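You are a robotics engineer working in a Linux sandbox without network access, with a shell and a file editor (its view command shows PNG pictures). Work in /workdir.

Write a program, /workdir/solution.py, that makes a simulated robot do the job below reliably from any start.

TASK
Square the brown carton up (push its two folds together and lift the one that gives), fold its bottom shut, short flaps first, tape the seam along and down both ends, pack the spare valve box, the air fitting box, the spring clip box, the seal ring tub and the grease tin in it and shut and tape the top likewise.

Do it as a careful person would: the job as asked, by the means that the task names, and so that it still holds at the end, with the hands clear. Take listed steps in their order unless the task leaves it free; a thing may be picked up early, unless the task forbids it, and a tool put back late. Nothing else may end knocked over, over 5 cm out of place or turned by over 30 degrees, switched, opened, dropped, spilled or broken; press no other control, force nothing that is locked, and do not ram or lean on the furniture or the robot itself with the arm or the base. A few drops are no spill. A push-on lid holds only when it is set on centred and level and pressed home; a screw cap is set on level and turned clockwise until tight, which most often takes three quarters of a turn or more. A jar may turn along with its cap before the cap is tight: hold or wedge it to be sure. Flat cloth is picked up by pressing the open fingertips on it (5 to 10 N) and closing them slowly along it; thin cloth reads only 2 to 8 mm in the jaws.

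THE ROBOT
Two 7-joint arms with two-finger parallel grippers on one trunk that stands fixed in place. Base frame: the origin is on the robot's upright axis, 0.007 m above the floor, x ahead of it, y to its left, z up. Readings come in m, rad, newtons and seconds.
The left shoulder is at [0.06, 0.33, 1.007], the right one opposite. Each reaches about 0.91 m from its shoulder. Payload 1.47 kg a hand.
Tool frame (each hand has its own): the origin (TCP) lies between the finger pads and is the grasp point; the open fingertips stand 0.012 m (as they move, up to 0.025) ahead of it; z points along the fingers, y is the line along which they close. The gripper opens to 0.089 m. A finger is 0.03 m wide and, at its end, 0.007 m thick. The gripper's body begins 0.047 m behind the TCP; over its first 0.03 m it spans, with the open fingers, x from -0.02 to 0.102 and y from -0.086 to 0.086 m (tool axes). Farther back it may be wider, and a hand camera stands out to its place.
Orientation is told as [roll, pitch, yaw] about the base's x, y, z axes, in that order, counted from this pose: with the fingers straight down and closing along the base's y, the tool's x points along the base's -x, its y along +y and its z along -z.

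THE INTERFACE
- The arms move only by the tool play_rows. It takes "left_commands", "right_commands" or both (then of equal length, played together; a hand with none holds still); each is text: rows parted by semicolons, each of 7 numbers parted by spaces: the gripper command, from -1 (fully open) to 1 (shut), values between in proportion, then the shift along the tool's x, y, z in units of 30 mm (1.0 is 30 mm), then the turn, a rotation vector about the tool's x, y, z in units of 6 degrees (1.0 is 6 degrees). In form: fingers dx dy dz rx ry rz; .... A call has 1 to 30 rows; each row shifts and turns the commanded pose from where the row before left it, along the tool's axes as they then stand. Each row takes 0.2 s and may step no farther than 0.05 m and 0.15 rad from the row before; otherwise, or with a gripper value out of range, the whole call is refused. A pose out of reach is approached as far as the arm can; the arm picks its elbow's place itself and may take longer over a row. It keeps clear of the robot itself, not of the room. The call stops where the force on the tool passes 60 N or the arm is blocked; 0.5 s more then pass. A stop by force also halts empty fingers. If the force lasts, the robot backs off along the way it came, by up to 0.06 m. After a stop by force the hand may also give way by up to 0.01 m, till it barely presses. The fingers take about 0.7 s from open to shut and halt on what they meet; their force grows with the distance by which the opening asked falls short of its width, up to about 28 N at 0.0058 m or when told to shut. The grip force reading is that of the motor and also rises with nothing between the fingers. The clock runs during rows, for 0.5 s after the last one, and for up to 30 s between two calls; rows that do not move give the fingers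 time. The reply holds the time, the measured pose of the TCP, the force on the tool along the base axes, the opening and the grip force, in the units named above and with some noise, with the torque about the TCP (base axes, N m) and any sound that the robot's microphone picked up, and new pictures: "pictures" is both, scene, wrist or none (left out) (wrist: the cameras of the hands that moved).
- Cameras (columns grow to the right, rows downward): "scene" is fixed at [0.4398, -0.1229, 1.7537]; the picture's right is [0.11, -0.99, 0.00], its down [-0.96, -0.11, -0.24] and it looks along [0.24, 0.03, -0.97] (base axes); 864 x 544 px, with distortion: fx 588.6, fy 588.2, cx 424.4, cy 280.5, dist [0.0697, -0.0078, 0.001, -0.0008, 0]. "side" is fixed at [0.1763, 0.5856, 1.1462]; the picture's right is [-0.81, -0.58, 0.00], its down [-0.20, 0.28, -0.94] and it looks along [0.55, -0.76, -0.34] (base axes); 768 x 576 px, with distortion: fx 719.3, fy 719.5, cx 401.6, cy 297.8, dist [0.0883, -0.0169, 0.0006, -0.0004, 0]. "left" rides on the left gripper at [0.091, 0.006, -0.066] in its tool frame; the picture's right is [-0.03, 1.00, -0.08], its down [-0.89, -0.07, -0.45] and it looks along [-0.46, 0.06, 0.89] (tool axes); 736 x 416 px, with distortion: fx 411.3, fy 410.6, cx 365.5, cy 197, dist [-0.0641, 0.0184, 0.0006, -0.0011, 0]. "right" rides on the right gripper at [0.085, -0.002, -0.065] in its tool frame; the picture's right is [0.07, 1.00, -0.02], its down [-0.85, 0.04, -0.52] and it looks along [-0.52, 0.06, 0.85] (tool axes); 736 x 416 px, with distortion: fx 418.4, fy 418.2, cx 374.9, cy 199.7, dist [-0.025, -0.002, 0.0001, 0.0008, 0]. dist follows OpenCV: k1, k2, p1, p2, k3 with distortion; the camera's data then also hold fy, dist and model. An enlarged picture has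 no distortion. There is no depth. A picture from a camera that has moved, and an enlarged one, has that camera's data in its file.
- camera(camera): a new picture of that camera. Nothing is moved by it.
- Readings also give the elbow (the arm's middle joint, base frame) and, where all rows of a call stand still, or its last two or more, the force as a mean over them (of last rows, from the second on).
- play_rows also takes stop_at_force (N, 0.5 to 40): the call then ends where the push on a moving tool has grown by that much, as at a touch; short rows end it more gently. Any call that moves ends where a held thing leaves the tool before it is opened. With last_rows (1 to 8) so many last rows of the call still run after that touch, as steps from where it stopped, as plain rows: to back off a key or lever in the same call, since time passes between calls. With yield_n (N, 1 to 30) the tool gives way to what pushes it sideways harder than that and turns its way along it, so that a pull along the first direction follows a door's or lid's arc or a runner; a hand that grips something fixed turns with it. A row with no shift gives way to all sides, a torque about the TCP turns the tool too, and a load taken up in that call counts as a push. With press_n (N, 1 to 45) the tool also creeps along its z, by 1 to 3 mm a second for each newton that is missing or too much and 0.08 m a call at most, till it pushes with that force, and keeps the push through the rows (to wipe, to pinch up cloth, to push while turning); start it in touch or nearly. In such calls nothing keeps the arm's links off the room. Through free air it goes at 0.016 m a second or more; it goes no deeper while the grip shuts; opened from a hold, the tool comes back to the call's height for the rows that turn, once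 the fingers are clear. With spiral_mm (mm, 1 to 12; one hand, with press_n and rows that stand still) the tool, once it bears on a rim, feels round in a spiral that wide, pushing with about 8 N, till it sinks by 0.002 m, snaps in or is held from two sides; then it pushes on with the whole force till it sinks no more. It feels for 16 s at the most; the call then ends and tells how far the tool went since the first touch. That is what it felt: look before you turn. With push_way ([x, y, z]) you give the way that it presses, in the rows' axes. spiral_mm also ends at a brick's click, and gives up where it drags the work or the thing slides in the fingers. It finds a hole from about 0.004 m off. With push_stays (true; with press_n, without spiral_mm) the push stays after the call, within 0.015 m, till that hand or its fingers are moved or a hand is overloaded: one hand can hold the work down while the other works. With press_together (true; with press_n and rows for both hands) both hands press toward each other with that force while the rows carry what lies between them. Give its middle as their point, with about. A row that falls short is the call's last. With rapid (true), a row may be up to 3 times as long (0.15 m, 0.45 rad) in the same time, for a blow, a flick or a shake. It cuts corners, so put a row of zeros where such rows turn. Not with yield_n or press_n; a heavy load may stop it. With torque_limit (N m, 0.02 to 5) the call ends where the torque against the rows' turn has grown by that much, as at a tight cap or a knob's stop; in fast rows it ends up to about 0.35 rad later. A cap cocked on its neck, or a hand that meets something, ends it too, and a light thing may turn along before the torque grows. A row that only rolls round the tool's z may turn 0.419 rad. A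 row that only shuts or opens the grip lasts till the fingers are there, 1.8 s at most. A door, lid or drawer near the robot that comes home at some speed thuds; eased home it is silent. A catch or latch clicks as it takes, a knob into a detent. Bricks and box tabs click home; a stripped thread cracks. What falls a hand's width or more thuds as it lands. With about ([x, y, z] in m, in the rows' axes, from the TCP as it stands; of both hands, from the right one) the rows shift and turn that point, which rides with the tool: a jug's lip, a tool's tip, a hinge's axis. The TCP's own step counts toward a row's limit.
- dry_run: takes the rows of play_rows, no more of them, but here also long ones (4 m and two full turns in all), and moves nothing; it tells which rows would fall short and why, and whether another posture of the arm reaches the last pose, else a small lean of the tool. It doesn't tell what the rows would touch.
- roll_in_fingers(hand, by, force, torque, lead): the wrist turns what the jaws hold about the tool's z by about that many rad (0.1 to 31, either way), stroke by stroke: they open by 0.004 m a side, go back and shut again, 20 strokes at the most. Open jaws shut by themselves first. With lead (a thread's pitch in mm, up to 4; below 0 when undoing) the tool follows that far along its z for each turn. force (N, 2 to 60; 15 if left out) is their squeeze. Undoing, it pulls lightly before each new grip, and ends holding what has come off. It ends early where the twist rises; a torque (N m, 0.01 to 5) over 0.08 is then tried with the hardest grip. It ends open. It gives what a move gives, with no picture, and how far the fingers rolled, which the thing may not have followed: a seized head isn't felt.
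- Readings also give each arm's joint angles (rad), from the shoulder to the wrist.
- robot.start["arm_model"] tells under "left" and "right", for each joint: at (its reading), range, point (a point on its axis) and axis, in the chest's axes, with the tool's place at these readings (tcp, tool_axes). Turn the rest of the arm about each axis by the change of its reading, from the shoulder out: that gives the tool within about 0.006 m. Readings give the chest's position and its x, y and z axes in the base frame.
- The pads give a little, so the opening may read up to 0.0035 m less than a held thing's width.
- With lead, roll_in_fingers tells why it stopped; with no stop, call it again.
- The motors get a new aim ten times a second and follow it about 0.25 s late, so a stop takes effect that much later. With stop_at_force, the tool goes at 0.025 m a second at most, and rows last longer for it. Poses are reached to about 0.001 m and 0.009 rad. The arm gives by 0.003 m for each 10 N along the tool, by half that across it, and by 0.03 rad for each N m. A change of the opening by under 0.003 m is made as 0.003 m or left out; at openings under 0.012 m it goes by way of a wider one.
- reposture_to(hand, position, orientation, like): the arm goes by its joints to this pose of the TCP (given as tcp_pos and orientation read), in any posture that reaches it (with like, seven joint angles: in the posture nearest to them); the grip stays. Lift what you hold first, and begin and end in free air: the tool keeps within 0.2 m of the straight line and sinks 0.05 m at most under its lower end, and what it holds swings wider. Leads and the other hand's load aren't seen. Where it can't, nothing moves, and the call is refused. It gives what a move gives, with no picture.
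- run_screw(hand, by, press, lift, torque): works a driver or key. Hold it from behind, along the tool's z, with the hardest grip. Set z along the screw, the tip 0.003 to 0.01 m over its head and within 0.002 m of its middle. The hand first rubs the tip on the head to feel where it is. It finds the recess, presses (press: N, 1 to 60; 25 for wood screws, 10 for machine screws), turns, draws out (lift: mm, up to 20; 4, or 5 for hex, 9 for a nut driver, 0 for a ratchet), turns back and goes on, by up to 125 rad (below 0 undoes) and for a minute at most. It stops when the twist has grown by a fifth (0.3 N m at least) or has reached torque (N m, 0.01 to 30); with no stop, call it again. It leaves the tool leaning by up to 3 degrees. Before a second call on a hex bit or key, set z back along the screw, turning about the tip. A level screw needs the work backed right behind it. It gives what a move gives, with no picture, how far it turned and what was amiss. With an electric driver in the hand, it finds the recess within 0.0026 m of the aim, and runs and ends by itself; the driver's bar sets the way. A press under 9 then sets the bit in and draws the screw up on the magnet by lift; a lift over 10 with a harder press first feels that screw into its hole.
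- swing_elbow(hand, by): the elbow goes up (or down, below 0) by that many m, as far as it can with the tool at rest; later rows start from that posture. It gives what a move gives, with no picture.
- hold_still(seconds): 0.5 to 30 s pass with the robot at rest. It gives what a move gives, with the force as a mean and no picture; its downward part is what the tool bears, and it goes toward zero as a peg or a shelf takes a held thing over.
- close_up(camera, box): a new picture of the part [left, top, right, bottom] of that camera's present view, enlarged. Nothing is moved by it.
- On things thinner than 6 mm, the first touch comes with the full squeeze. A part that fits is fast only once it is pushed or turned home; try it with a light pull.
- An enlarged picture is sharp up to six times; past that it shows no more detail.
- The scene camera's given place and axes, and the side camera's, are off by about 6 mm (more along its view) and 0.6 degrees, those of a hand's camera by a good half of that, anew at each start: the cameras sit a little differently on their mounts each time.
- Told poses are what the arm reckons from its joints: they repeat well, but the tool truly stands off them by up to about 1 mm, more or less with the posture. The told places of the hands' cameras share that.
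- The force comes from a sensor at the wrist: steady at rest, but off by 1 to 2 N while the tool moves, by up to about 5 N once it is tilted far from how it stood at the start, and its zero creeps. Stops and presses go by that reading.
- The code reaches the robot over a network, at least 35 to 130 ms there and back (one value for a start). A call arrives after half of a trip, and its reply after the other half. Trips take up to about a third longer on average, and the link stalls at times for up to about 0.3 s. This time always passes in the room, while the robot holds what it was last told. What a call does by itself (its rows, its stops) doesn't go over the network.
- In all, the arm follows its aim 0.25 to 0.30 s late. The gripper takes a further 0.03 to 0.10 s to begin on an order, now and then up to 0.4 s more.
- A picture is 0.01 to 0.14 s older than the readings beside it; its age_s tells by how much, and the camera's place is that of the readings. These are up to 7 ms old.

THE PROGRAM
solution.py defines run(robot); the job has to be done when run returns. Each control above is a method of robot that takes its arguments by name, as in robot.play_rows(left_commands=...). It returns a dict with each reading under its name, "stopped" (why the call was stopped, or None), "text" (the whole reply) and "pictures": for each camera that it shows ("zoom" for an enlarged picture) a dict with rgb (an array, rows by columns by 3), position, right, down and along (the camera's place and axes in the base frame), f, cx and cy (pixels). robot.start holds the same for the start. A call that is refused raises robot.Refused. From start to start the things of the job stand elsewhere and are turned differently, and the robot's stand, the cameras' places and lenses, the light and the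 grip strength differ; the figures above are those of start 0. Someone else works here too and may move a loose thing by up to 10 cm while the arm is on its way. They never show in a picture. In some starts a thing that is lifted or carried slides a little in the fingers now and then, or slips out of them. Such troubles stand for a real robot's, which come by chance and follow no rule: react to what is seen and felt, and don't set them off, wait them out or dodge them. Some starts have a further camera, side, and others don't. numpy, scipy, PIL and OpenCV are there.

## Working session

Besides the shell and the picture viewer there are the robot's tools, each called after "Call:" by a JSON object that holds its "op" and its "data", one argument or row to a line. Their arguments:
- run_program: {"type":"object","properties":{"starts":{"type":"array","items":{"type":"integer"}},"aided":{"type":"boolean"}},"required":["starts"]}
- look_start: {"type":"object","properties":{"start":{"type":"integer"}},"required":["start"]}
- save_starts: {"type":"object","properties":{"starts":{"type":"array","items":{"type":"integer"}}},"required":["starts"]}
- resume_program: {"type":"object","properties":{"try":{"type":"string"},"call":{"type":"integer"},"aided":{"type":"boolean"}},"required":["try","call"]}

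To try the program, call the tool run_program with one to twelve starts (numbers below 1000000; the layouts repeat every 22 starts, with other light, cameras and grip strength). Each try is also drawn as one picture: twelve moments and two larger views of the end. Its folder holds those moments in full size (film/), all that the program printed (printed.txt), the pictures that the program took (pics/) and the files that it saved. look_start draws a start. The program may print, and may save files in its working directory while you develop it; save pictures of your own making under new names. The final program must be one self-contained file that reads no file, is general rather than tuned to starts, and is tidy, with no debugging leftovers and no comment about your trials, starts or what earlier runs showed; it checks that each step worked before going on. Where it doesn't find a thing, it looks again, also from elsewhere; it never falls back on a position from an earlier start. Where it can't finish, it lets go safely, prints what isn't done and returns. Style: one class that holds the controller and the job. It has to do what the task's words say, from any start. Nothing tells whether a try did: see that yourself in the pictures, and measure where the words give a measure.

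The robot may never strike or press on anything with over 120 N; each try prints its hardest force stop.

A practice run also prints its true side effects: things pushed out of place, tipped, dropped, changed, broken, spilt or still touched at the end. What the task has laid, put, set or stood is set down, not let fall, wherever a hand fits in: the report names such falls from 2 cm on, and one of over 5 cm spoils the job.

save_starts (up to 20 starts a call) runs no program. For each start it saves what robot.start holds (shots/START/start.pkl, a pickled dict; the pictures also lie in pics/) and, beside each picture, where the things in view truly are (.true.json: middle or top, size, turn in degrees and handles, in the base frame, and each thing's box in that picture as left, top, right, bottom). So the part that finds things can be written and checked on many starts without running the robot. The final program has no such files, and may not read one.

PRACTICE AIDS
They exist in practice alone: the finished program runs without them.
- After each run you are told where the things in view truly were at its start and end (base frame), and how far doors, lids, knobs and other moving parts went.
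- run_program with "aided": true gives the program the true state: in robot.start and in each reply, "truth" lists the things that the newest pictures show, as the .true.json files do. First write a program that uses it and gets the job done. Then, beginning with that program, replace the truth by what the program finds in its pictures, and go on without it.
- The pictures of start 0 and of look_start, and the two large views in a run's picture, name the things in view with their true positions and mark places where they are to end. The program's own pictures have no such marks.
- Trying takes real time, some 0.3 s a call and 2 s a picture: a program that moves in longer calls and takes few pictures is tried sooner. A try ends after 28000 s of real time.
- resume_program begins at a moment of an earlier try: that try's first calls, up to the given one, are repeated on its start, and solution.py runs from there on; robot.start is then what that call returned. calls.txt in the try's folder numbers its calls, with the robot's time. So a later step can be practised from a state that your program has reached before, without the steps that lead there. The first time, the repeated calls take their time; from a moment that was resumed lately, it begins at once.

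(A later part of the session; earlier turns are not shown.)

```bash
cd /workdir && sed -n 1,366p solution.py
```

```text
"""Squares up a carton, shuts and tapes its bottom, packs five items, and shuts and tapes its top.

Lengths are in metres and angles in degrees. A pose is a pair: position and rotation matrix. A heading is a
level direction, counted from the base's x axis.
"""
import itertools

import cv2
import numpy as np
from scipy.optimize import least_squares
from scipy.spatial import KDTree
from scipy.spatial.transform import Rotation

X, Y, Z = np.eye(3)
DOWN = np.diag([-1.0, 1.0, -1.0])
RING = np.array([(np.cos(angle), np.sin(angle), 0) for angle in np.arange(48) * np.pi / 24])
HANDS = ("left", "right")

# The robot.
OPEN = 0.0888
STIFFNESS = 1150.0  # N/m at the tool
TIP = np.array([0, 0, 0.024])  # the end of the shut fingers, in the tool frame
LENS = np.array([0.088, 0, -0.066])
STRETCH = 0.014  # how much farther a stretched arm gets than what counts as its reach
PITCHES = (10, 25, 40)  # at which the left hand can take an item from the table
POSTURE_PIN = [0.19, 0.87, 1.08, 1.91, -1.95, 1.31, 0.54]
POSTURE_TAPE = [-0.73, 0.6, 0.9, 1.3, 0.46, 1.1, 1.87]
POSTURE_ROLL = [-1.3, 0.6, 0.5, 2.5, 2.3, 1.3, 2.6]
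POSTURE_TIP = {"left": [0.45, 0.46, -0.33, 2.03, 2.11, 1.19, -2.25],
               "right": [0.16, 0.8, -0.72, 1.69, 1.83, 1.86, -2.08]}

# The carton: half its inside length and width, its board and flaps, and the height of its walls' middle
# over the table in each of the three ways in which it rests.
HALF_LENGTH, HALF_WIDTH, BOARD, FLAP = 0.12, 0.085, 0.0036, 0.086
HALF_HEIGHT = 0.0505  # from the walls' middle to the hinge of a long flap
SHORT_DROP = 0.004  # how much lower the short flaps are hinged
ON_SIDE, ON_FLAPS, ON_BOTTOM = 0.0886, 0.1365, 0.0525
ACROSS = 90  # the heading of its length for work from both ends

# The tape gun's frame: the origin is the roller's middle, x points from the handle toward the roller, and z is
# up while the gun lies on its side.
GUN_HALF_WIDTH = 0.029
GUN_GRIP, GUN_PITCH = np.array([-0.190, 0.033, 0.002]), 38
GUN_MIDDLE, GUN_END = np.array([-0.1415, 0.0505, 0]), np.array([-0.272, 0.033, 0])
GUN_HUB, HUB_RADIUS, ROLL_RADIUS = np.array([-0.105, 0.0595, 0.029]), 0.0352, 0.053
GUN_HANDLE, HANDLE_SIZE = np.array([-0.229, 0.033, 0]), (0.132, 0.02, 0.028)
GUN_PARTS = (-0.105, 0.06, 0.11, 0.11), (-0.15, 0.033, 0.3, 0.022), (-0.08, 0.012, 0.19, 0.05)  # x, y, length, width
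ROLLER = 0.0115
GUN_GIVE = 0.0014  # m/N by which the wrist gives to a push on the roller square to the handle

# Colours: a range of hues and the least saturation, in a picture that is balanced to show the table white.
BROWN, PALE_BROWN, RED = ((15, 45), 0.22), ((15, 45), 0.13), ((-45, 15), 0.18)
YELLOW, GREEN, BLUE = ((37, 85), 0.15), ((100, 195), 0.11), ((200, 250), 0.25)
# Where the tape gun's red ends and its tape's brown begins depends on the light.
GUN_REDS = ((-45, 3), 0.28), ((-45, 11), 0.18), ((-45, 16), 0.18), ((-45, 21), 0.18)

# Items are sought up to this x, and from this y on; to the right of that lies the tape gun.
FAR_END, GUN_SIDE = 1.0, -0.4

# The items in the order of packing. size: usual length, width and height. slot: where it is set down, along and
# across the carton. turn, pitch: how the hand stands there. lead: how far ahead of its middle it is gripped.
# sweep: how far along and at what pitch the fingers then push it over to the wall, where they do not fit when open.
TUB = "seal ring tub"
ITEMS = {
    "spare valve box": dict(size=(0.095, 0.046, 0.038), round=False, colour=BLUE,
                            slot=(0.059, -0.002), turn=0, pitch=4, lead=0.018, sweep=(0.059, -2)),
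    "spring clip box": dict(size=(0.080, 0.044, 0.030), round=False, colour=GREEN,
                            slot=(-0.047, -0.002), turn=0, pitch=18, lead=-0.018, sweep=(-0.049, 22)),
    TUB: dict(size=(0.050, 0.050, 0.040), round=True, colour=None,
              slot=(0.018, 0.002), turn=43, pitch=16, lead=0, sweep=None),
    "air fitting box": dict(size=(0.075, 0.050, 0.034), round=False, colour=YELLOW,
                            slot=(-0.057, 0.027), turn=39, pitch=25, lead=-0.012, sweep=None),
    "grease tin": dict(size=(0.052, 0.052, 0.032), round=True, colour=RED,
                       slot=(0.074, 0.027), turn=-40, pitch=-12, lead=0, sweep=None),
}


def unit(vector):
    return np.asarray(vector, float) / np.linalg.norm(vector)


def sin(angle):
    return np.sin(np.radians(angle))


def cos(angle):
    return np.cos(np.radians(angle))


def wrap(angle):
    return (angle + 180) % 360 - 180


def level(heading):
    return np.array([cos(heading), sin(heading), 0])


def heading_of(vector):
    return np.degrees(np.arctan2(vector[1], vector[0]))


def turn(axis, angle):
    return Rotation.from_rotvec(unit(axis) * np.radians(angle)).as_matrix()


def tool(heading, pitch=0, roll=0):
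    """Fingers down and the camera toward heading; pitch swings the fingers that way, roll to the left of it."""
    return turn(Z, heading) @ turn(X, roll) @ turn(Y, -pitch) @ np.diag([1.0, -1.0, -1.0])


def placed(point, rotation, spot=TIP):
    """The pose that brings a spot of the tool to a point."""
    return point - rotation @ spot, rotation


def shifted(pose, by):
    return pose[0] + by, pose[1]


def resting(hand):
    """The pose in which an arm is up and out of the way, and its camera overlooks its side of the table."""
    return np.array([0.52, 0.24 if hand == "left" else -0.47, 1.27]), tool(0, 37)


def grip_on_gun(x=0, y=0, z=0, sag=0):
    """The hand's pose in the gun's frame, after the gun has slid, and has sagged about the fingertips."""
    return placed(GUN_GRIP + [x, y, z] + tool(0, GUN_PITCH) @ TIP, tool(0, GUN_PITCH + sag))


def viewing(point, heading, slant, distance):
    """The pose in which a hand's camera looks at a point from a distance; slant counts from straight down."""
    return placed(point + distance * (cos(slant) * Z - sin(slant) * level(heading)), tool(heading, slant + 31), LENS)


def touching(point, normal, rotation):
    """The pose in which the shut fingers just touch a surface at a point."""
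    way = -rotation.T @ normal
    corner = np.append(np.clip(4 * way[:2], -1, 1) * [0.010, 0.002], TIP[2] - 0.005)
    return placed(point, rotation, corner + 0.005 * way)


def distance_to(thing, points):
    """How far points are from an upright box or cylinder."""
    local = (np.atleast_2d(points) - thing["foot"]) @ turn(Z, thing["heading"])
    half = np.array(thing["size"][:2]) / 2
    if thing["round"]:
        aside = np.linalg.norm(local[:, :2], axis=1) - half[0]
    else:
        beyond = np.abs(local[:, :2]) - half
        aside = np.linalg.norm(np.maximum(beyond, 0), axis=1) + np.minimum(beyond.max(axis=1), 0)
    return np.maximum(aside, local[:, 2] - thing["size"][2])


def block(foot, heading, size, is_round=False):
    """An upright box or cylinder: the middle of its foot, its heading, and its length, width and height."""
    return dict(foot=np.array(foot), heading=heading, size=np.array(size), round=is_round)


def outline_of(thing):
    """Points round the foot of an upright box or cylinder."""
    points = RING if thing["round"] else RING / np.abs(RING).max(axis=1, keepdims=True)
    return thing["foot"] + (points * thing["size"] / 2) @ turn(Z, thing["heading"]).T


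def hand_points(pose, opening):
    """The outermost points of a hand: fingers, knuckles, body, camera and wrist."""
    spots = []
    for side in (1, -1):
        for x in (-0.0155, 0, 0.0155):
            spots += [(x, side * (opening / 2 + 0.0065), 0.022), (x, side * (opening / 2 + 0.0125), 0.008),
                      (x, side * opening / 2, 0.022)]
        spots += [(0, side * (0.054 + 0.38 * opening), -0.055), (-0.056, side * 0.017, -0.082),
                  (0.11, side * 0.021, -0.07), (0, side * 0.05, -0.16), (side * 0.05, 0, -0.16)]
    return pose[0] + np.array(spots) @ pose[1].T


def project(picture, points):
    """The pixels at which a picture shows points."""
    axes = np.array([picture["right"], picture["down"], picture["along"]])
    local = (points - np.asarray(picture["position"])) @ axes.T
    x, y = local[..., 0] / local[..., 2], local[..., 1] / local[..., 2]
    k1, k2, p1, p2, k3 = picture.get("dist", np.zeros(5))
    r2 = x * x + y * y
    gain = 1 + r2 * (k1 + r2 * (k2 + r2 * k3))
    u = x * gain + 2 * p1 * x * y + p2 * (r2 + 2 * x * x)
    v = y * gain + p1 * (r2 + 2 * y * y) + 2 * p2 * x * y
    return np.stack([picture["f"] * u + picture["cx"], picture.get("fy", picture["f"]) * v + picture["cy"]], -1)


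def rays(picture, pixels):
    """The directions in which a picture's pixels look."""
    lens = np.array([[picture["f"], 0, picture["cx"]], [0, picture.get("fy", picture["f"]), picture["cy"]], [0, 0, 1]])
    pixels = np.asarray(pixels, float).reshape(-1, 1, 2)
    flat = cv2.undistortPoints(pixels, lens, np.asarray(picture.get("dist", np.zeros(5)), float)).reshape(-1, 2)
    return flat @ np.array([picture["right"], picture["down"]]) + picture["along"]


def on_level(picture, pixels, height):
    """The points at a height that a picture shows at pixels."""
    ways = rays(picture, pixels)
    return picture["position"] + ways * (height - picture["position"][2]) / ways[:, 2:]


def remounted(picture, error):
    """A picture with its camera shifted and turned (in rad) along its own axes."""
    axes = np.array([picture["right"], picture["down"], picture["along"]])
    right, down, along = Rotation.from_rotvec(error[3:]).as_matrix() @ axes
    return dict(picture, position=picture["position"] + error[:3] @ axes, right=right, down=down, along=along)


def mount_error(pictures):
    """The shift and turn of a camera with which its rays to the features that its pictures share come to meet."""
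    sift, pairs = cv2.SIFT_create(contrastThreshold=0.015), {}
    features = [sift.detectAndCompute(cv2.cvtColor(picture["rgb"], cv2.COLOR_RGB2GRAY), None) for picture in pictures]
    for a, b in itertools.combinations(range(len(pictures)), 2):
        pixels = [(features[a][0][best.queryIdx].pt, features[b][0][best.trainIdx].pt)
                  for best, second in cv2.BFMatcher().knnMatch(features[a][1], features[b][1], 2)
                  if best.distance < 0.75 * second.distance]
        if pixels:
            pairs[a, b] = np.array(pixels) - 0.25  # SIFT tells its places a quarter of a pixel too far on
    spread = np.repeat([0.0035, 0.006], 3)

    def misses(error, slack):
        views, terms = [remounted(picture, error) for picture in pictures], [0.3 * error / spread]
        for (a, b), pixels in pairs.items():
            base = unit(views[a]["position"] - views[b]["position"])
            ways = np.array([rays(views[a], pixels[:, 0]), rays(views[b], pixels[:, 1])])
            normals = np.cross(ways, base)
            gaps = views[a]["f"] * np.sum(normals[0] * ways[1], axis=1) / np.linalg.norm(normals, axis=(0, 2))
            terms.append(gaps / np.hypot(slack, gaps))
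        return np.concatenate(terms)

    error = np.zeros(6)
    for slack in (6, 2, 0.7):
        error = least_squares(misses, error, args=(slack,), x_scale=spread).x
    return error


def table_colour(picture, height):
    """The table's colour in a picture: that of the palest spots on it that are not overexposed."""
    grid = itertools.product(np.arange(0.55, 0.85, 0.01), np.arange(-0.65, 0.3, 0.01), [height])
    pixels = project(picture, np.array(list(grid)))
    columns, rows = pixels[in_view(picture, pixels)].astype(int).T
    colours = picture["rgb"][rows, columns]
    pale = 0.85 * np.percentile(colours.min(axis=1), 85)
    colours = sorted(colours[colours.max(axis=1) < 250], key=min)
    return np.median(colours[-max(40, sum(min(colour) >= pale for colour in colours)):], axis=0)


def balanced(picture, white):
    """A picture with a copy added in which a colour counts as white; what is overexposed takes on no tint."""
    colours = picture["rgb"] / white
    colours = np.where(picture["rgb"] > 250, colours.max(axis=2, keepdims=True), colours)
    return dict(picture, balanced=cv2.GaussianBlur(colours.astype(np.float32), (0, 0), 0.8))


def sample(picture, pixels):
    """The colours at a grid of pixels, with the table's colour as white."""
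    return cv2.remap(picture["balanced"], pixels.astype(np.float32), None, cv2.INTER_LINEAR,
                     borderMode=cv2.BORDER_REPLICATE)


def in_view(picture, pixels, margin=3):
    return np.all((pixels > margin) & (pixels < np.array(picture["rgb"].shape[1::-1]) - 1 - margin), axis=-1)


def coloured(colours, hues, saturation):
    """Which of a grid of colours lie in a range of hues and are saturated enough."""
    hue, strength, value = cv2.split(cv2.cvtColor(colours, cv2.COLOR_RGB2HSV))
    return ((hue - hues[0]) % 360 < hues[1] - hues[0]) & (strength > saturation) & (strength * value > 0.05)


def blueness(colours, axis):
    """A measure that sets plain white off from the table's warmer white, whatever the shade."""
    red, green, blue = np.moveaxis(colours, axis, 0)
    return (blue * blue / (red * green + 0.02)) ** 2


def brown_share(picture, points):
    """The share of points at which a picture shows brown."""
    return coloured(sample(picture, project(picture, points[None])), *BROWN).mean()


def patches(picture, hues, saturation, fringe=3):
    """The outlines of the patches of a colour, the largest first, less a dull fringe of up to so many pixels."""
    mask = cv2.morphologyEx(coloured(picture["balanced"], hues, saturation).astype(np.uint8), cv2.MORPH_CLOSE, None)
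    cv2.drawContours(mask, cv2.findContours(mask, cv2.RETR_EXTERNAL, cv2.CHAIN_APPROX_NONE)[0], -1, 1, cv2.FILLED)
    mask = cv2.morphologyEx(mask, cv2.MORPH_OPEN, cv2.getStructuringElement(cv2.MORPH_ELLIPSE, (9, 9)))
    outlines = cv2.findContours(mask, cv2.RETR_EXTERNAL, cv2.CHAIN_APPROX_NONE)[0]
    return [sharpened(picture, outline[:, 0].astype(float), np.ptp, fringe)
            for outline in sorted(outlines, key=cv2.contourArea, reverse=True) if in_view(picture, outline).sum() > 45]


def sharpened(picture, outline, measure, fringe=3):
    """An outline, moved to where a measure of colour drops most steeply, and without the picture's border."""
    normals = (np.roll(outline, 3, axis=0) - np.roll(outline, -3, axis=0))[:, ::-1] * [1, -1]
    normals /= np.linalg.norm(normals, axis=1, keepdims=True) + 1e-9
    lines = outline[:, None] + np.arange(-fringe, 2.1, 0.2)[:, None] * normals[:, None]
    inner, outer = (measure(sample(picture, lines + by * normals[:, None]), axis=2) for by in (-1, 1))
    return lines[np.arange(len(outline)), np.argmax(inner - outer, axis=1)][in_view(picture, outline)]


def corners_of(thing):
    """Points that span an upright box or cylinder."""
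    foot = outline_of(thing) if thing["round"] else outline_of(thing)[6::12]
    return np.vstack([foot, foot + thing["size"][2] * Z])


def rims_of(thing):
    """Points that span the cylinder that lies across a box and fills it."""
    rims = np.vstack([RING[:, [0, 2, 1]] + side * Y + Z for side in (1, -1)])
    return thing["foot"] + (rims * thing["size"] / 2) @ turn(Z, thing["heading"]).T


def spread_of(picture, outline, height):
    """The middle, the length and width, and the heading of the rectangle round an outline at a height."""
    middle, sides, heading = cv2.minAreaRect(on_level(picture, outline, height)[:, :2].astype(np.float32))
    return middle, sorted(sides, reverse=True), heading + 90 * (sides[0] < sides[1])


def best_of(fits):
    return max(fits, key=lambda fit: fit["share"], default=None)


def silhouette(picture, corners):
    """The polygon as which a picture, once rid of its distortion, shows a convex body."""
    pixels = project({**picture, "dist": np.zeros(5)}, corners)
    return pixels[cv2.convexHull(pixels.astype(np.float32), returnPoints=False)[:, 0]]


def fit_shape(sights, shape, guesses, spread):
    """Fits a convex body to outlines, each given with its picture.

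    shape turns numbers into the body's corners; they are sought about each of the guesses, give or take spread.
    Returns the best numbers, and the share of the body's silhouette that the first outline bears out.
    """
    sights = [(picture, project({**picture, "dist": np.zeros(5)}, picture["position"] + rays(picture, outline)))
              for picture, outline in sights if len(outline)]

    def misses(numbers, guess, slack):
        terms = [0.5 * (numbers - guess) / spread]
        for picture, outline in sights:
            polygon = silhouette(picture, shape(*numbers))
            normals = (np.roll(polygon, -1, axis=0) - polygon)[:, ::-1] * [1, -1]
            normals /= np.linalg.norm(normals, axis=1, keepdims=True)
            gaps = np.max(outline @ normals.T - np.sum(polygon * normals, axis=1), axis=1)
            terms.append(gaps / np.hypot(slack, gaps))
        return np.concatenate(terms)

    def fit(guess):
        numbers = np.array(guess, float)
        for slack in (25, 6, 1.5):
            numbers = least_squares(misses, numbers, args=(guess, slack), x_scale=spread, max_nfev=25).x
        return numbers

    def share(numbers, picture, outline):
        polygon = silhouette(picture, shape(*numbers))
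        rim = np.vstack([np.linspace(a, b, int(np.linalg.norm(b - a)) + 1)
                         for a, b in zip(polygon, np.roll(polygon, 1, axis=0))])
        gaps = KDTree(outline).query(rim)[0]
        return np.mean(np.exp(-(gaps / (2.5 + len(rim) / 500)) ** 2))

    if not sights:
        return guesses[0], 0
    best = max(map(fit, guesses), key=lambda numbers: sum(share(numbers, *sight) for sight in sights))
    return best, share(best, *sights[0])
```

Call:
{"op": "run_program", "data": {
  "starts": [366,367,368,369,370,371,372,373,374,375,376]
}}

```text
start 366: the program ran to its end; ended at 976 s after 528 calls; force stops 0; side effects: none; picture: runs/092_start366/film.png
truly, at the start (base frame, m): brown carton middle [0.617, -0.271, 0.76], turned -94.0 degrees; spare valve box middle [0.827, -0.103, 0.776], turned -111.0 degrees; brown carton inside top [0.572, -0.267, 0.846], turned -94.0 degrees; air fitting box middle [0.658, -0.043, 0.774], turned -81.0 degrees; spring clip box middle [0.836, 0.005, 0.772], turned -39.0 degrees; seal ring tub middle [0.527, -0.009, 0.779], turned 26.0 degrees; grease tin middle [0.591, 0.156, 0.773], turned 148.0 degrees; brown carton front bottom flap middle [0.523, -0.264, 0.76], turned to 0.0 degrees (shut 90.0, open 0.0); brown carton left bottom flap middle [0.53, -0.229, 0.767], turned to 0.0 degrees (shut 90.0, open 0.0); brown carton back bottom flap middle [0.51, -0.433, 0.769], turned to 0.0 degrees (shut 90.0, open 0.0); brown carton right bottom flap middle [0.511, -0.468, 0.763], turned to -0.0 degrees (shut 90.0, open 0.0); brown carton left wall middle [0.62, -0.236, 0.767], turned to 2.0 degrees (shut 90.0, open 0.0); brown carton back wall middle [0.604, -0.44, 0.769],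 turned to 178.0 degrees (shut 90.0, open 0.0); brown carton right wall middle [0.601, -0.476, 0.763], turned to 2.0 degrees (shut 90.0, open 0.0)
truly, at the end (base frame, m): brown carton middle [0.664, -0.026, 0.81], turned -29.0 degrees; spare valve box middle [0.538, -0.128, 0.783], turned -29.0 degrees; brown carton inside top [0.622, -0.102, 0.766], turned -29.0 degrees; air fitting box middle [0.685, -0.107, 0.781], turned 10.0 degrees; spring clip box middle [0.633, -0.177, 0.779], turned -26.0 degrees; seal ring tub middle [0.609, -0.091, 0.785], turned 48.0 degrees; grease tin middle [0.568, -0.043, 0.78], turned 97.0 degrees
truly, parts that move: brown carton front bottom flap turns from 90 (shut) to 0 (open) degrees: 0 at the start, -0.2 to 90.3 on the way, 90 at the end; brown carton left bottom flap turns from 90 (shut) to 0 (open) degrees: 0 at the start, 0 to 98.7 on the way, 89.7 at the end; brown carton back bottom flap turns from 90 (shut) to 0 (open) degrees: 0 at the start, 0 to 90.3 on the way, 90 at the end; brown carton right bottom flap turns from 90 (shut) to 0 (open) degrees: -0 at the start, -0 to 96 on the way, 89.7 at the end; brown carton left wall turns from 90 (shut) to 0 (open) degrees: 2 at the start, 2 to 110 on the way, 91 at the end; brown carton back wall turns from 90 (shut) to 0 (open) degrees: 178 at the start, 45 to 178 on the way, 89 at the end; brown carton right wall turns from 90 (shut) to 0 (open) degrees: 2 at the start, 2 to 135 on the way, 91 at the end; brown carton right top flap turns from 90 (shut) to 0 (open) degrees: -0 at the start, -0 to 96.1 on the way, 90 at the end

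start 367: the program ran to its end; ended at 934 s after 502 calls; force stops 0; side effects: none; picture: runs/092_start367/film.png
truly, at the start (base frame, m): brown carton middle [0.695, -0.15, 0.766], turned -95.0 degrees; spare valve box middle [0.619, 0.266, 0.783], turned -74.0 degrees; brown carton inside top [0.65, -0.146, 0.852], turned -95.0 degrees; air fitting box middle [0.541, 0.183, 0.781], turned 19.0 degrees; spring clip box middle [0.651, 0.119, 0.779], turned -48.0 degrees; seal ring tub middle [0.549, 0.089, 0.784], turned 90.0 degrees; grease tin middle [0.818, 0.246, 0.78], turned 179.0 degrees; brown carton back bottom flap middle [0.587, -0.311, 0.775], turned to 0.0 degrees (shut 90.0, open 0.0); brown carton front bottom flap middle [0.601, -0.142, 0.766], turned to -0.0 degrees (shut 90.0, open 0.0); brown carton left bottom flap middle [0.608, -0.107, 0.773], turned to 0.0 degrees (shut 90.0, open 0.0); brown carton right bottom flap middle [0.588, -0.346, 0.769], turned to -0.0 degrees (shut 90.0, open 0.0); brown carton back wall middle [0.68, -0.319, 0.775], turned to 178.0 degrees (shut 90.0, open 0.0); brown carton left wall middle [0.698, -0.115, 0.773], turned to 2.0 degrees (shut 90.0, open 0.0)
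truly, at the end (base frame, m): brown carton middle [0.697, 0.022, 0.816], turned -30.0 degrees; spare valve box middle [0.568, -0.075, 0.79], turned -30.0 degrees; brown carton inside top [0.653, -0.053, 0.772], turned -30.0 degrees; air fitting box middle [0.715, -0.056, 0.788], turned 9.0 degrees; spring clip box middle [0.662, -0.126, 0.786], turned -27.0 degrees; seal ring tub middle [0.636, -0.041, 0.789], turned 128.0 degrees; grease tin middle [0.601, 0.009, 0.788], turned 115.0 degrees
truly, parts that move: brown carton back bottom flap turns from 90 (shut) to 0 (open) degrees: 0 at the start, 0 to 90.3 on the way, 90 at the end; brown carton front bottom flap turns from 90 (shut) to 0 (open) degrees: -0 at the start, -0.1 to 90.3 on the way, 90 at the end; brown carton left bottom flap turns from 90 (shut) to 0 (open) degrees: 0 at the start, 0 to 97.3 on the way, 89.7 at the end; brown carton right bottom flap turns from 90 (shut) to 0 (open) degrees: -0 at the start, -0.1 to 95.5 on the way, 89.7 at the end; brown carton back wall turns from 90 (shut) to 0 (open) degrees: 178 at the start, 45 to 178 on the way, 89.5 at the end; brown carton left wall turns from 90 (shut) to 0 (open) degrees: 2 at the start, 2 to 135 on the way, 90.5 at the end; brown carton right wall turns from 90 (shut) to 0 (open) degrees: 2 at the start, 2 to 103.5 on the way, 90.5 at the end; brown carton right top flap turns from 90 (shut) to 0 (open) degrees: -0 at the start, -0 to 95.8 on the way, 90 at the end

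start 368: the program ran to its end; ended at 958 s after 522 calls; force stops 0; side effects: none; picture: runs/092_start368/film.png
truly, at the start (base frame, m): brown carton middle [0.65, -0.215, 0.768], turned -99.0 degrees; spare valve box middle [0.695, -0.022, 0.784], turned -60.0 degrees; brown carton inside top [0.606, -0.208, 0.855], turned -99.0 degrees; air fitting box middle [0.644, 0.098, 0.782], turned -106.0 degrees; spring clip box middle [0.57, -0.013, 0.781], turned -172.0 degrees; seal ring tub middle [0.802, -0.025, 0.787], turned -97.0 degrees; grease tin middle [0.829, 0.146, 0.784], turned -102.0 degrees; brown carton back bottom flap middle [0.53, -0.368, 0.778], turned to 0.0 degrees (shut 90.0, open 0.0); brown carton right bottom flap middle [0.528, -0.403, 0.771], turned to -0.0 degrees (shut 90.0, open 0.0); brown carton front bottom flap middle [0.558, -0.2, 0.768], turned to 0.0 degrees (shut 90.0, open 0.0); brown carton left bottom flap middle [0.567, -0.166, 0.775], turned to 0.0 degrees (shut 90.0, open 0.0); brown carton back wall middle [0.622, -0.383, 0.778], turned to 178.0 degrees (shut 90.0, open 0.0); brown carton left wall middle [0.656, -0.181, 0.775], turned to 2.0 degrees (shut 90.0, open 0.0)
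truly, at the end (base frame, m): brown carton middle [0.68, 0.006, 0.819], turned -30.0 degrees; spare valve box middle [0.555, -0.096, 0.791], turned -30.0 degrees; brown carton inside top [0.637, -0.069, 0.774], turned -30.0 degrees; air fitting box middle [0.701, -0.074, 0.79], turned 9.0 degrees; spring clip box middle [0.649, -0.147, 0.788], turned 154.0 degrees; seal ring tub middle [0.623, -0.061, 0.793], turned -63.0 degrees; grease tin middle [0.586, -0.013, 0.791], turned -158.0 degrees
truly, parts that move: brown carton back bottom flap turns from 90 (shut) to 0 (open) degrees: 0 at the start, 0 to 90.3 on the way, 90 at the end; brown carton right bottom flap turns from 90 (shut) to 0 (open) degrees: -0 at the start, -0 to 96.1 on the way, 89.7 at the end; brown carton front bottom flap turns from 90 (shut) to 0 (open) degrees: 0 at the start, -0.6 to 90.3 on the way, 90 at the end; brown carton left bottom flap turns from 90 (shut) to 0 (open) degrees: 0 at the start, 0 to 98.1 on the way, 89.7 at the end; brown carton back wall turns from 90 (shut) to 0 (open) degrees: 178 at the start, 45.2 to 178 on the way, 89.8 at the end; brown carton left wall turns from 90 (shut) to 0 (open) degrees: 2 at the start, 2 to 134.8 on the way, 90.2 at the end; brown carton back top flap turns from 90 (shut) to 0 (open) degrees: 0 at the start, -0.3 to 90.3 on the way, 90.2 at the end; brown carton right wall turns from 90 (shut) to 0 (open) degrees: 2 at the start, 2 to 92.7 on the way, 90.2 at the end

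start 369: the program ran to its end; ended at 940 s after 498 calls; force stops 0; side effects: none; picture: runs/092_start369/film.png
truly, at the start (base frame, m): brown carton middle [0.634, -0.149, 0.754], turned -82.0 degrees; spare valve box middle [0.877, 0.168, 0.771], turned 166.0 degrees; brown carton inside top [0.59, -0.155, 0.841], turned -82.0 degrees; air fitting box middle [0.695, 0.201, 0.769], turned 160.0 degrees; spring clip box middle [0.766, 0.058, 0.767], turned -122.0 degrees; seal ring tub middle [0.581, 0.172, 0.773], turned -144.0 degrees; grease tin middle [0.591, 0.039, 0.768], turned 158.0 degrees; brown carton front bottom flap middle [0.541, -0.162, 0.754], turned to 0.0 degrees (shut 90.0, open 0.0); brown carton left bottom flap middle [0.54, -0.127, 0.761], turned to 0.0 degrees (shut 90.0, open 0.0); brown carton back bottom flap middle [0.564, -0.33, 0.764], turned to 0.0 degrees (shut 90.0, open 0.0); brown carton right bottom flap middle [0.572, -0.365, 0.757], turned to -0.0 degrees (shut 90.0, open 0.0); brown carton left wall middle [0.629, -0.115, 0.761], turned to 2.0 degrees (shut 90.0, open 0.0); brown carton back wall middle [0.657, -0.318, 0.764], turned to 178.0 degrees (shut 90.0, open 0.0); brown carton right wall middle [0.661, -0.353, 0.757], turned to 2.0 degrees (shut 90.0, open 0.0); brown carton left top flap middle [0.718, -0.103, 0.761], turned to 0.0 degrees (shut 90.0, open 0.0); brown carton front top flap middle [0.727, -0.137, 0.754], turned to 0.0 degrees (shut 90.0, open 0.0)
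truly, at the end (base frame, m): brown carton middle [0.719, 0.018, 0.804], turned -34.0 degrees; spare valve box middle [0.589, -0.074, 0.778], turned 146.0 degrees; brown carton inside top [0.671, -0.054, 0.76], turned -34.0 degrees; air fitting box middle [0.736, -0.063, 0.776], turned -175.0 degrees; spring clip box middle [0.68, -0.132, 0.774], turned 150.0 degrees; seal ring tub middle [0.658, -0.044, 0.778], turned -119.0 degrees; grease tin middle [0.624, 0.007, 0.775], turned 108.0 degrees
truly, parts that move: brown carton front bottom flap turns from 90 (shut) to 0 (open) degrees: 0 at the start, -0.1 to 90.3 on the way, 90 at the end; brown carton left bottom flap turns from 90 (shut) to 0 (open) degrees: 0 at the start, 0 to 99.2 on the way, 89.7 at the end; brown carton back bottom flap turns from 90 (shut) to 0 (open) degrees: 0 at the start, 0 to 90.3 on the way, 90 at the end; brown carton right bottom flap turns from 90 (shut) to 0 (open) degrees: -0 at the start, -0 to 97.1 on the way, 89.7 at the end; brown carton left wall turns from 90 (shut) to 0 (open) degrees: 2 at the start, 2 to 108.9 on the way, 90.3 at the end; brown carton back wall turns from 90 (shut) to 0 (open) degrees: 178 at the start, 45 to 178 on the way, 89.7 at the end; brown carton right wall turns from 90 (shut) to 0 (open) degrees: 2 at the start, 2 to 135 on the way, 90.3 at the end; brown carton left top flap turns from 90 (shut) to 0 (open) degrees: 0 at the start, 0 to 98.7 on the way, 90 at the end

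start 370: the program ran to its end; ended at 1021 s after 529 calls; force stops 0; side effects: none; picture: runs/092_start370/film.png
truly, at the start (base frame, m): brown carton middle [0.652, -0.19, 0.768], turned -106.0 degrees; spare valve box middle [0.539, 0.107, 0.786], turned -127.0 degrees; brown carton inside top [0.609, -0.177, 0.855], turned -106.0 degrees; air fitting box middle [0.623, 0.179, 0.784], turned -42.0 degrees; spring clip box middle [0.688, 0.011, 0.782], turned -163.0 degrees; seal ring tub middle [0.759, 0.164, 0.787], turned 33.0 degrees; grease tin middle [0.661, 0.091, 0.782], turned -179.0 degrees; brown carton back bottom flap middle [0.514, -0.326, 0.778], turned to 0.0 degrees (shut 90.0, open 0.0); brown carton right bottom flap middle [0.507, -0.361, 0.771], turned to -0.0 degrees (shut 90.0, open 0.0); brown carton front bottom flap middle [0.562, -0.163, 0.768], turned to 0.0 degrees (shut 90.0, open 0.0); brown carton left bottom flap middle [0.575, -0.131, 0.775], turned to 0.0 degrees (shut 90.0, open 0.0); brown carton back wall middle [0.604, -0.353, 0.778], turned to 178.0 degrees (shut 90.0, open 0.0); brown carton right wall middle [0.594, -0.387, 0.771], turned to 2.0 degrees (shut 90.0, open 0.0); brown carton left wall middle [0.661, -0.156, 0.775], turned to 2.0 degrees (shut 90.0, open 0.0); brown carton back top flap middle [0.694, -0.379, 0.778], turned to 0.0 degrees (shut 90.0, open 0.0); brown carton right top flap middle [0.68, -0.412, 0.771], turned to -0.0 degrees (shut 90.0, open 0.0)
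truly, at the end (base frame, m): brown carton middle [0.664, -0.02, 0.819], turned -30.0 degrees; spare valve box middle [0.539, -0.119, 0.793], turned 151.0 degrees; brown carton inside top [0.621, -0.095, 0.774], turned -30.0 degrees; air fitting box middle [0.684, -0.1, 0.791], turned 9.0 degrees; spring clip box middle [0.632, -0.169, 0.789], turned 153.0 degrees; seal ring tub middle [0.607, -0.084, 0.793], turned 59.0 degrees; grease tin middle [0.568, -0.033, 0.789], turned -178.0 degrees
truly, parts that move: brown carton back bottom flap turns from 90 (shut) to 0 (open) degrees: 0 at the start, 0 to 90.3 on the way, 90 at the end; brown carton right bottom flap turns from 90 (shut) to 0 (open) degrees: -0 at the start, -0 to 96.7 on the way, 89.7 at the end; brown carton front bottom flap turns from 90 (shut) to 0 (open) degrees: 0 at the start, 0 to 90.3 on the way, 90 at the end; brown carton left bottom flap turns from 90 (shut) to 0 (open) degrees: 0 at the start, 0 to 98.1 on the way, 89.7 at the end; brown carton back wall turns from 90 (shut) to 0 (open) degrees: 178 at the start, 45 to 178 on the way, 89.9 at the end; brown carton right wall turns from 90 (shut) to 0 (open) degrees: 2 at the start, 2 to 135 on the way, 90.1 at the end; brown carton left wall turns from 90 (shut) to 0 (open) degrees: 2 at the start, 2 to 109.5 on the way, 90.1 at the end; brown carton back top flap turns from 90 (shut) to 0 (open) degrees: 0 at the start, 0 to 90.3 on the way, 90.2 at the end

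start 371: the program ran to its end; ended at 890 s after 476 calls; force stops 0; side effects: none; picture: runs/092_start371/film.png
truly, at the start (base frame, m): brown carton middle [0.682, -0.193, 0.764], turned -80.0 degrees; spare valve box middle [0.714, 0.118, 0.78], turned 176.0 degrees; brown carton inside top [0.639, -0.201, 0.851], turned -80.0 degrees; air fitting box middle [0.825, 0.074, 0.778], turned -5.0 degrees; spring clip box middle [0.603, 0.19, 0.776], turned 164.0 degrees; seal ring tub middle [0.546, 0.092, 0.783], turned -87.0 degrees; grease tin middle [0.714, 0.199, 0.777], turned 174.0 degrees; brown carton left bottom flap middle [0.588, -0.175, 0.771], turned to 0.0 degrees (shut 90.0, open 0.0); brown carton front bottom flap middle [0.59, -0.21, 0.764], turned to 0.0 degrees (shut 90.0, open 0.0); brown carton left wall middle [0.676, -0.158, 0.771], turned to 2.0 degrees (shut 90.0, open 0.0); brown carton back bottom flap middle [0.621, -0.377, 0.774], turned to 0.0 degrees (shut 90.0, open 0.0); brown carton right bottom flap middle [0.631, -0.411, 0.767], turned to -0.0 degrees (shut 90.0, open 0.0); brown carton left top flap middle [0.765, -0.142, 0.771], turned to 0.0 degrees (shut 90.0, open 0.0); brown carton back wall middle [0.713, -0.36, 0.774], turned to 178.0 degrees (shut 90.0, open 0.0)
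truly, at the end (base frame, m): brown carton middle [0.694, 0.023, 0.814], turned -29.0 degrees; spare valve box middle [0.569, -0.078, 0.787], turned 151.0 degrees; brown carton inside top [0.652, -0.052, 0.77], turned -29.0 degrees; air fitting box middle [0.714, -0.058, 0.785], turned 9.0 degrees; spring clip box middle [0.663, -0.129, 0.783], turned 154.0 degrees; seal ring tub middle [0.637, -0.043, 0.788], turned -43.0 degrees; grease tin middle [0.6, 0.01, 0.784], turned 33.0 degrees
truly, parts that move: brown carton left bottom flap turns from 90 (shut) to 0 (open) degrees: 0 at the start, 0 to 98.8 on the way, 89.7 at the end; brown carton front bottom flap turns from 90 (shut) to 0 (open) degrees: 0 at the start, 0 to 90.3 on the way, 90 at the end; brown carton left wall turns from 90 (shut) to 0 (open) degrees: 2 at the start, 2 to 109.2 on the way, 90.1 at the end; brown carton back bottom flap turns from 90 (shut) to 0 (open) degrees: 0 at the start, 0 to 90.3 on the way, 90 at the end; brown carton right bottom flap turns from 90 (shut) to 0 (open) degrees: -0 at the start, -0 to 96.9 on the way, 89.7 at the end; brown carton left top flap turns from 90 (shut) to 0 (open) degrees: 0 at the start, 0 to 98.2 on the way, 90 at the end; brown carton back wall turns from 90 (shut) to 0 (open) degrees: 178 at the start, 45 to 178 on the way, 89.9 at the end; brown carton right wall turns from 90 (shut) to 0 (open) degrees: 2 at the start, 2 to 135 on the way, 90.1 at the end

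start 372: the program ran to its end; ended at 881 s after 465 calls; force stops 0; side effects: none; picture: runs/092_start372/film.png
truly, at the start (base frame, m): brown carton middle [0.661, -0.097, 0.752], turned -77.0 degrees; spare valve box middle [0.495, 0.186, 0.768], turned 83.0 degrees; brown carton inside top [0.618, -0.107, 0.839], turned -77.0 degrees; air fitting box middle [0.606, 0.253, 0.766], turned 95.0 degrees; spring clip box middle [0.829, 0.031, 0.764], turned -156.0 degrees; seal ring tub middle [0.801, 0.139, 0.771], turned 74.0 degrees; grease tin middle [0.59, 0.105, 0.767], turned 146.0 degrees; brown carton front bottom flap middle [0.57, -0.118, 0.752], turned to -0.0 degrees (shut 90.0, open 0.0); brown carton left bottom flap middle [0.565, -0.083, 0.759], turned to 0.0 degrees (shut 90.0, open 0.0); brown carton back bottom flap middle [0.609, -0.283, 0.762], turned to 0.0 degrees (shut 90.0, open 0.0); brown carton right bottom flap middle [0.621, -0.317, 0.755], turned to -0.0 degrees (shut 90.0, open 0.0); brown carton left wall middle [0.653, -0.062, 0.759], turned to 2.0 degrees (shut 90.0, open 0.0); brown carton back wall middle [0.7, -0.262, 0.762], turned to 178.0 degrees (shut 90.0, open 0.0); brown carton right wall middle [0.708, -0.296, 0.755], turned to 2.0 degrees (shut 90.0, open 0.0)
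truly, at the end (base frame, m): brown carton middle [0.674, -0.012, 0.802], turned -29.0 degrees; spare valve box middle [0.546, -0.114, 0.775], turned 151.0 degrees; brown carton inside top [0.631, -0.088, 0.758], turned -29.0 degrees; air fitting box middle [0.692, -0.093, 0.773], turned -171.0 degrees; spring clip box middle [0.642, -0.163, 0.771], turned 154.0 degrees; seal ring tub middle [0.617, -0.078, 0.776], turned 99.0 degrees; grease tin middle [0.58, -0.03, 0.774], turned 100.0 degrees
truly, parts that move: brown carton front bottom flap turns from 90 (shut) to 0 (open) degrees: -0 at the start, -0.3 to 90.3 on the way, 90 at the end; brown carton left bottom flap turns from 90 (shut) to 0 (open) degrees: 0 at the start, 0 to 98.4 on the way, 89.7 at the end; brown carton back bottom flap turns from 90 (shut) to 0 (open) degrees: 0 at the start, 0 to 90.3 on the way, 90 at the end; brown carton right bottom flap turns from 90 (shut) to 0 (open) degrees: -0 at the start, -0 to 96.7 on the way, 89.7 at the end; brown carton left wall turns from 90 (shut) to 0 (open) degrees: 2 at the start, 2 to 109.2 on the way, 90.6 at the end; brown carton back wall turns from 90 (shut) to 0 (open) degrees: 178 at the start, 45 to 178 on the way, 89.4 at the end; brown carton right wall turns from 90 (shut) to 0 (open) degrees: 2 at the start, 2 to 135 on the way, 90.6 at the end; brown carton right top flap turns from 90 (shut) to 0 (open) degrees: -0 at the start, -0.1 to 96.8 on the way, 90 at the end

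start 373: the program ran to its end; ended at 949 s after 494 calls; force stops 0; side effects: none; picture: runs/092_start373/film.png
truly, at the start (base frame, m): brown carton middle [0.648, -0.149, 0.768], turned -73.0 degrees; spare valve box middle [0.603, 0.223, 0.784], turned -33.0 degrees; brown carton inside top [0.606, -0.161, 0.855], turned -73.0 degrees; air fitting box middle [0.606, 0.087, 0.782], turned -83.0 degrees; spring clip box middle [0.729, 0.058, 0.78], turned 135.0 degrees; seal ring tub middle [0.723, 0.228, 0.787], turned 143.0 degrees; grease tin middle [0.773, 0.165, 0.783], turned -178.0 degrees; brown carton left bottom flap middle [0.552, -0.141, 0.775], turned to 0.0 degrees (shut 90.0, open 0.0); brown carton front bottom flap middle [0.558, -0.176, 0.768], turned to 0.0 degrees (shut 90.0, open 0.0); brown carton left wall middle [0.638, -0.115, 0.775], turned to 2.0 degrees (shut 90.0, open 0.0); brown carton back bottom flap middle [0.607, -0.338, 0.778], turned to 0.0 degrees (shut 90.0, open 0.0)
truly, at the end (base frame, m): brown carton middle [0.665, -0.013, 0.819], turned -30.0 degrees; spare valve box middle [0.538, -0.114, 0.791], turned -30.0 degrees; brown carton inside top [0.623, -0.089, 0.774], turned -30.0 degrees; air fitting box middle [0.687, -0.094, 0.789], turned 10.0 degrees; spring clip box middle [0.635, -0.166, 0.788], turned 154.0 degrees; seal ring tub middle [0.609, -0.08, 0.793], turned 147.0 degrees; grease tin middle [0.573, -0.031, 0.791], turned 124.0 degrees
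truly, parts that move: brown carton left bottom flap turns from 90 (shut) to 0 (open) degrees: 0 at the start, 0 to 98.2 on the way, 89.7 at the end; brown carton front bottom flap turns from 90 (shut) to 0 (open) degrees: 0 at the start, -0.1 to 90.3 on the way, 90 at the end; brown carton left wall turns from 90 (shut) to 0 (open) degrees: 2 at the start, 2 to 109.9 on the way, 90.7 at the end; brown carton back bottom flap turns from 90 (shut) to 0 (open) degrees: 0 at the start, -0.1 to 90.3 on the way, 90 at the end; brown carton right bottom flap turns from 90 (shut) to 0 (open) degrees: -0 at the start, -0 to 96.9 on the way, 89.7 at the end; brown carton right wall turns from 90 (shut) to 0 (open) degrees: 2 at the start, 2 to 135 on the way, 90.7 at the end; brown carton back wall turns from 90 (shut) to 0 (open) degrees: 178 at the start, 45 to 178 on the way, 89.3 at the end; brown carton right top flap turns from 90 (shut) to 0 (open) degrees: -0 at the start, -0 to 97.3 on the way, 90 at the end

start 374: the program ran to its end; ended at 906 s after 482 calls; force stops 0; side effects: none; picture: runs/092_start374/film.png
truly, at the start (base frame, m): brown carton middle [0.663, -0.14, 0.755], turned -93.0 degrees; spare valve box middle [0.867, 0.066, 0.772], turned 9.0 degrees; brown carton inside top [0.618, -0.138, 0.841], turned -93.0 degrees; air fitting box middle [0.684, 0.23, 0.77], turned -161.0 degrees; spring clip box middle [0.73, 0.094, 0.768], turned 33.0 degrees; seal ring tub middle [0.617, 0.053, 0.773], turned -44.0 degrees; grease tin middle [0.535, 0.214, 0.769], turned -116.0 degrees; brown carton front bottom flap middle [0.569, -0.135, 0.755], turned to 0.0 degrees (shut 90.0, open 0.0); brown carton left bottom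 flap middle [0.575, -0.1, 0.761], turned to 0.0 degrees (shut 90.0, open 0.0); brown carton back bottom flap middle [0.56, -0.305, 0.764], turned to 0.0 degrees (shut 90.0, open 0.0); brown carton right bottom flap middle [0.562, -0.34, 0.758], turned to -0.0 degrees (shut 90.0, open 0.0); brown carton left wall middle [0.664, -0.105, 0.761], turned to 2.0 degrees (shut 90.0, open 0.0); brown carton back wall middle [0.654, -0.31, 0.764], turned to 178.0 degrees (shut 90.0, open 0.0)
truly, at the end (base frame, m): brown carton middle [0.661, -0.02, 0.805], turned -30.0 degrees; spare valve box middle [0.535, -0.119, 0.779], turned -30.0 degrees; brown carton inside top [0.617, -0.095, 0.761], turned -30.0 degrees; air fitting box middle [0.68, -0.099, 0.777], turned -171.0 degrees; spring clip box middle [0.627, -0.168, 0.775], turned -27.0 degrees; seal ring tub middle [0.602, -0.085, 0.779], turned -6.0 degrees; grease tin middle [0.565, -0.036, 0.776], turned -172.0 degrees
truly, parts that move: brown carton front bottom flap turns from 90 (shut) to 0 (open) degrees: 0 at the start, -1.3 to 90.3 on the way, 90 at the end; brown carton left bottom flap turns from 90 (shut) to 0 (open) degrees: 0 at the start, 0 to 98.3 on the way, 89.7 at the end; brown carton back bottom flap turns from 90 (shut) to 0 (open) degrees: 0 at the start, 0 to 90.3 on the way, 90 at the end; brown carton right bottom flap turns from 90 (shut) to 0 (open) degrees: -0 at the start, -0 to 96.2 on the way, 89.7 at the end; brown carton left wall turns from 90 (shut) to 0 (open) degrees: 2 at the start, 2 to 135 on the way, 90.3 at the end; brown carton back wall turns from 90 (shut) to 0 (open) degrees: 178 at the start, 45 to 178 on the way, 89.7 at the end; brown carton right wall turns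 from 90 (shut) to 0 (open) degrees: 2 at the start, 2 to 93.3 on the way, 90.3 at the end; brown carton right top flap turns from 90 (shut) to 0 (open) degrees: -0 at the start, -0 to 96.1 on the way, 90 at the end

start 375: the program ran to its end; ended at 1152 s after 603 calls; force stops 0; side effects: none; picture: runs/092_start375/film.png
truly, at the start (base frame, m): brown carton middle [0.677, -0.207, 0.77], turned -86.0 degrees; spare valve box middle [0.874, 0.18, 0.786], turned -32.0 degrees; brown carton inside top [0.632, -0.21, 0.857], turned -86.0 degrees; air fitting box middle [0.596, 0.119, 0.784], turned 115.0 degrees; spring clip box middle [0.73, 0.128, 0.783], turned -167.0 degrees; seal ring tub middle [0.687, 0.294, 0.789], turned 78.0 degrees; grease tin middle [0.593, 0.012, 0.785], turned 86.0 degrees; brown carton left bottom flap middle [0.585, -0.178, 0.777], turned to 0.0 degrees (shut 90.0, open 0.0); brown carton front bottom flap middle [0.583, -0.213, 0.77], turned to -0.0 degrees (shut 90.0, open 0.0); brown carton left wall middle [0.674, -0.172, 0.777], turned to 2.0 degrees (shut 90.0, open 0.0); brown carton back bottom flap middle [0.595, -0.382, 0.78], turned to 0.0 degrees (shut 90.0, open 0.0); brown carton right bottom flap middle [0.601, -0.417, 0.773], turned to -0.0 degrees (shut 90.0, open 0.0); brown carton back wall middle [0.688, -0.376, 0.78], turned to 178.0 degrees (shut 90.0, open 0.0); brown carton left top flap middle [0.764, -0.165, 0.777], turned to 0.0 degrees (shut 90.0, open 0.0); brown carton front top flap middle [0.77, -0.2, 0.77], turned to -0.0 degrees (shut 90.0, open 0.0); brown carton right wall middle [0.691, -0.411, 0.773], turned to 2.0 degrees (shut 90.0, open 0.0)
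truly, at the end (base frame, m): brown carton middle [0.719, 0.022, 0.821], turned -38.0 degrees; spare valve box middle [0.583, -0.062, 0.793], turned -38.0 degrees; brown carton inside top [0.666, -0.047, 0.776], turned -38.0 degrees; air fitting box middle [0.728, -0.064, 0.791], turned -180.0 degrees; spring clip box middle [0.666, -0.125, 0.79], turned 144.0 degrees; seal ring tub middle [0.655, -0.035, 0.795], turned 91.0 degrees; grease tin middle [0.625, 0.019, 0.792], turned 39.0 degrees
truly, parts that move: brown carton left bottom flap turns from 90 (shut) to 0 (open) degrees: 0 at the start, 0 to 98.8 on the way, 89.7 at the end; brown carton front bottom flap turns from 90 (shut) to 0 (open) degrees: -0 at the start, -0 to 90.3 on the way, 90 at the end; brown carton left wall turns from 90 (shut) to 0 (open) degrees: 2 at the start, 2 to 103.9 on the way, 89.9 at the end; brown carton back bottom flap turns from 90 (shut) to 0 (open) degrees: 0 at the start, -0.2 to 90.3 on the way, 90 at the end; brown carton right bottom flap turns from 90 (shut) to 0 (open) degrees: -0 at the start, -0 to 96.7 on the way, 89.7 at the end; brown carton back wall turns from 90 (shut) to 0 (open) degrees: 178 at the start, 45 to 178 on the way, 90.1 at the end; brown carton left top flap turns from 90 (shut) to 0 (open) degrees: 0 at the start, 0 to 99.1 on the way, 90 at the end; brown carton front top flap turns from 90 (shut) to 0 (open) degrees: -0 at the start, -0.9 to 90.3 on the way, 90.3 at the end

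start 376: the program ran to its end; ended at 764 s after 422 calls; force stops 0; side effects: none; picture: runs/092_start376/film.png
truly, at the start (base frame, m): brown carton middle [0.66, -0.237, 0.765], turned -94.0 degrees; spare valve box middle [0.551, 0.01, 0.783], turned -131.0 degrees; brown carton inside top [0.615, -0.234, 0.852], turned -94.0 degrees; air fitting box middle [0.663, -0.015, 0.781], turned -88.0 degrees; spring clip box middle [0.615, 0.2, 0.779], turned 6.0 degrees; seal ring tub middle [0.836, -0.066, 0.783], turned -170.0 degrees; grease tin middle [0.792, 0.031, 0.78], turned 94.0 degrees; brown carton back bottom flap middle [0.555, -0.4, 0.775], turned to 0.0 degrees (shut 90.0, open 0.0); brown carton front bottom flap middle [0.566, -0.23, 0.765], turned to -0.0 degrees (shut 90.0, open 0.0); brown carton right bottom flap middle [0.556, -0.435, 0.768], turned to -0.0 degrees (shut 90.0, open 0.0); brown carton left bottom flap middle [0.573, -0.196, 0.772], turned to 0.0 degrees (shut 90.0, open 0.0); brown carton back wall middle [0.648, -0.406, 0.775], turned to 178.0 degrees (shut 90.0, open 0.0); brown carton right wall middle [0.646, -0.442, 0.768], turned to 2.0 degrees (shut 90.0, open 0.0); brown carton left wall middle [0.662, -0.202, 0.772], turned to 2.0 degrees (shut 90.0, open 0.0); brown carton back top flap middle [0.742, -0.413, 0.775], turned to 0.0 degrees (shut 90.0, open 0.0); brown carton front top flap middle [0.754, -0.243, 0.765], turned to -0.0 degrees (shut 90.0, open 0.0)
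truly, at the end (base frame, m): brown carton middle [0.654, -0.023, 0.816], turned -29.0 degrees; spare valve box middle [0.639, 0.05, 0.783], turned 166.0 degrees; brown carton inside top [0.613, -0.099, 0.771], turned -29.0 degrees; air fitting box middle [0.774, 0.186, 0.781], turned -8.0 degrees; spring clip box middle [0.615, 0.2, 0.779], turned 6.0 degrees; seal ring tub middle [0.775, 0.095, 0.783], turned -145.0 degrees; grease tin middle [0.656, 0.35, 0.78], turned 118.0 degrees
truly, parts that move: brown carton back bottom flap turns from 90 (shut) to 0 (open) degrees: 0 at the start, 0 to 90.3 on the way, 90.2 at the end; brown carton front bottom flap turns from 90 (shut) to 0 (open) degrees: -0 at the start, -0 to 90.3 on the way, 90.2 at the end; brown carton right bottom flap turns from 90 (shut) to 0 (open) degrees: -0 at the start, -0 to 95.6 on the way, 89.9 at the end; brown carton left bottom flap turns from 90 (shut) to 0 (open) degrees: 0 at the start, 0 to 99.3 on the way, 89.9 at the end; brown carton back wall turns from 90 (shut) to 0 (open) degrees: 178 at the start, 45.1 to 178 on the way, 89.7 at the end; brown carton right wall turns from 90 (shut) to 0 (open) degrees: 2 at the start, 2 to 134.9 on the way, 90.3 at the end; brown carton left wall turns from 90 (shut) to 0 (open) degrees: 2 at the start, 2 to 109 on the way, 90.3 at the end; brown carton back top flap turns from 90 (shut) to 0 (open) degrees: 0 at the start, -0.1 to 1.8 on the way, 0.2 at the end
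Stopped: a thing lies where the fingers cannot get at it. Not done: pack the items; fold the top shut; tape the top; put the tape gun back
```

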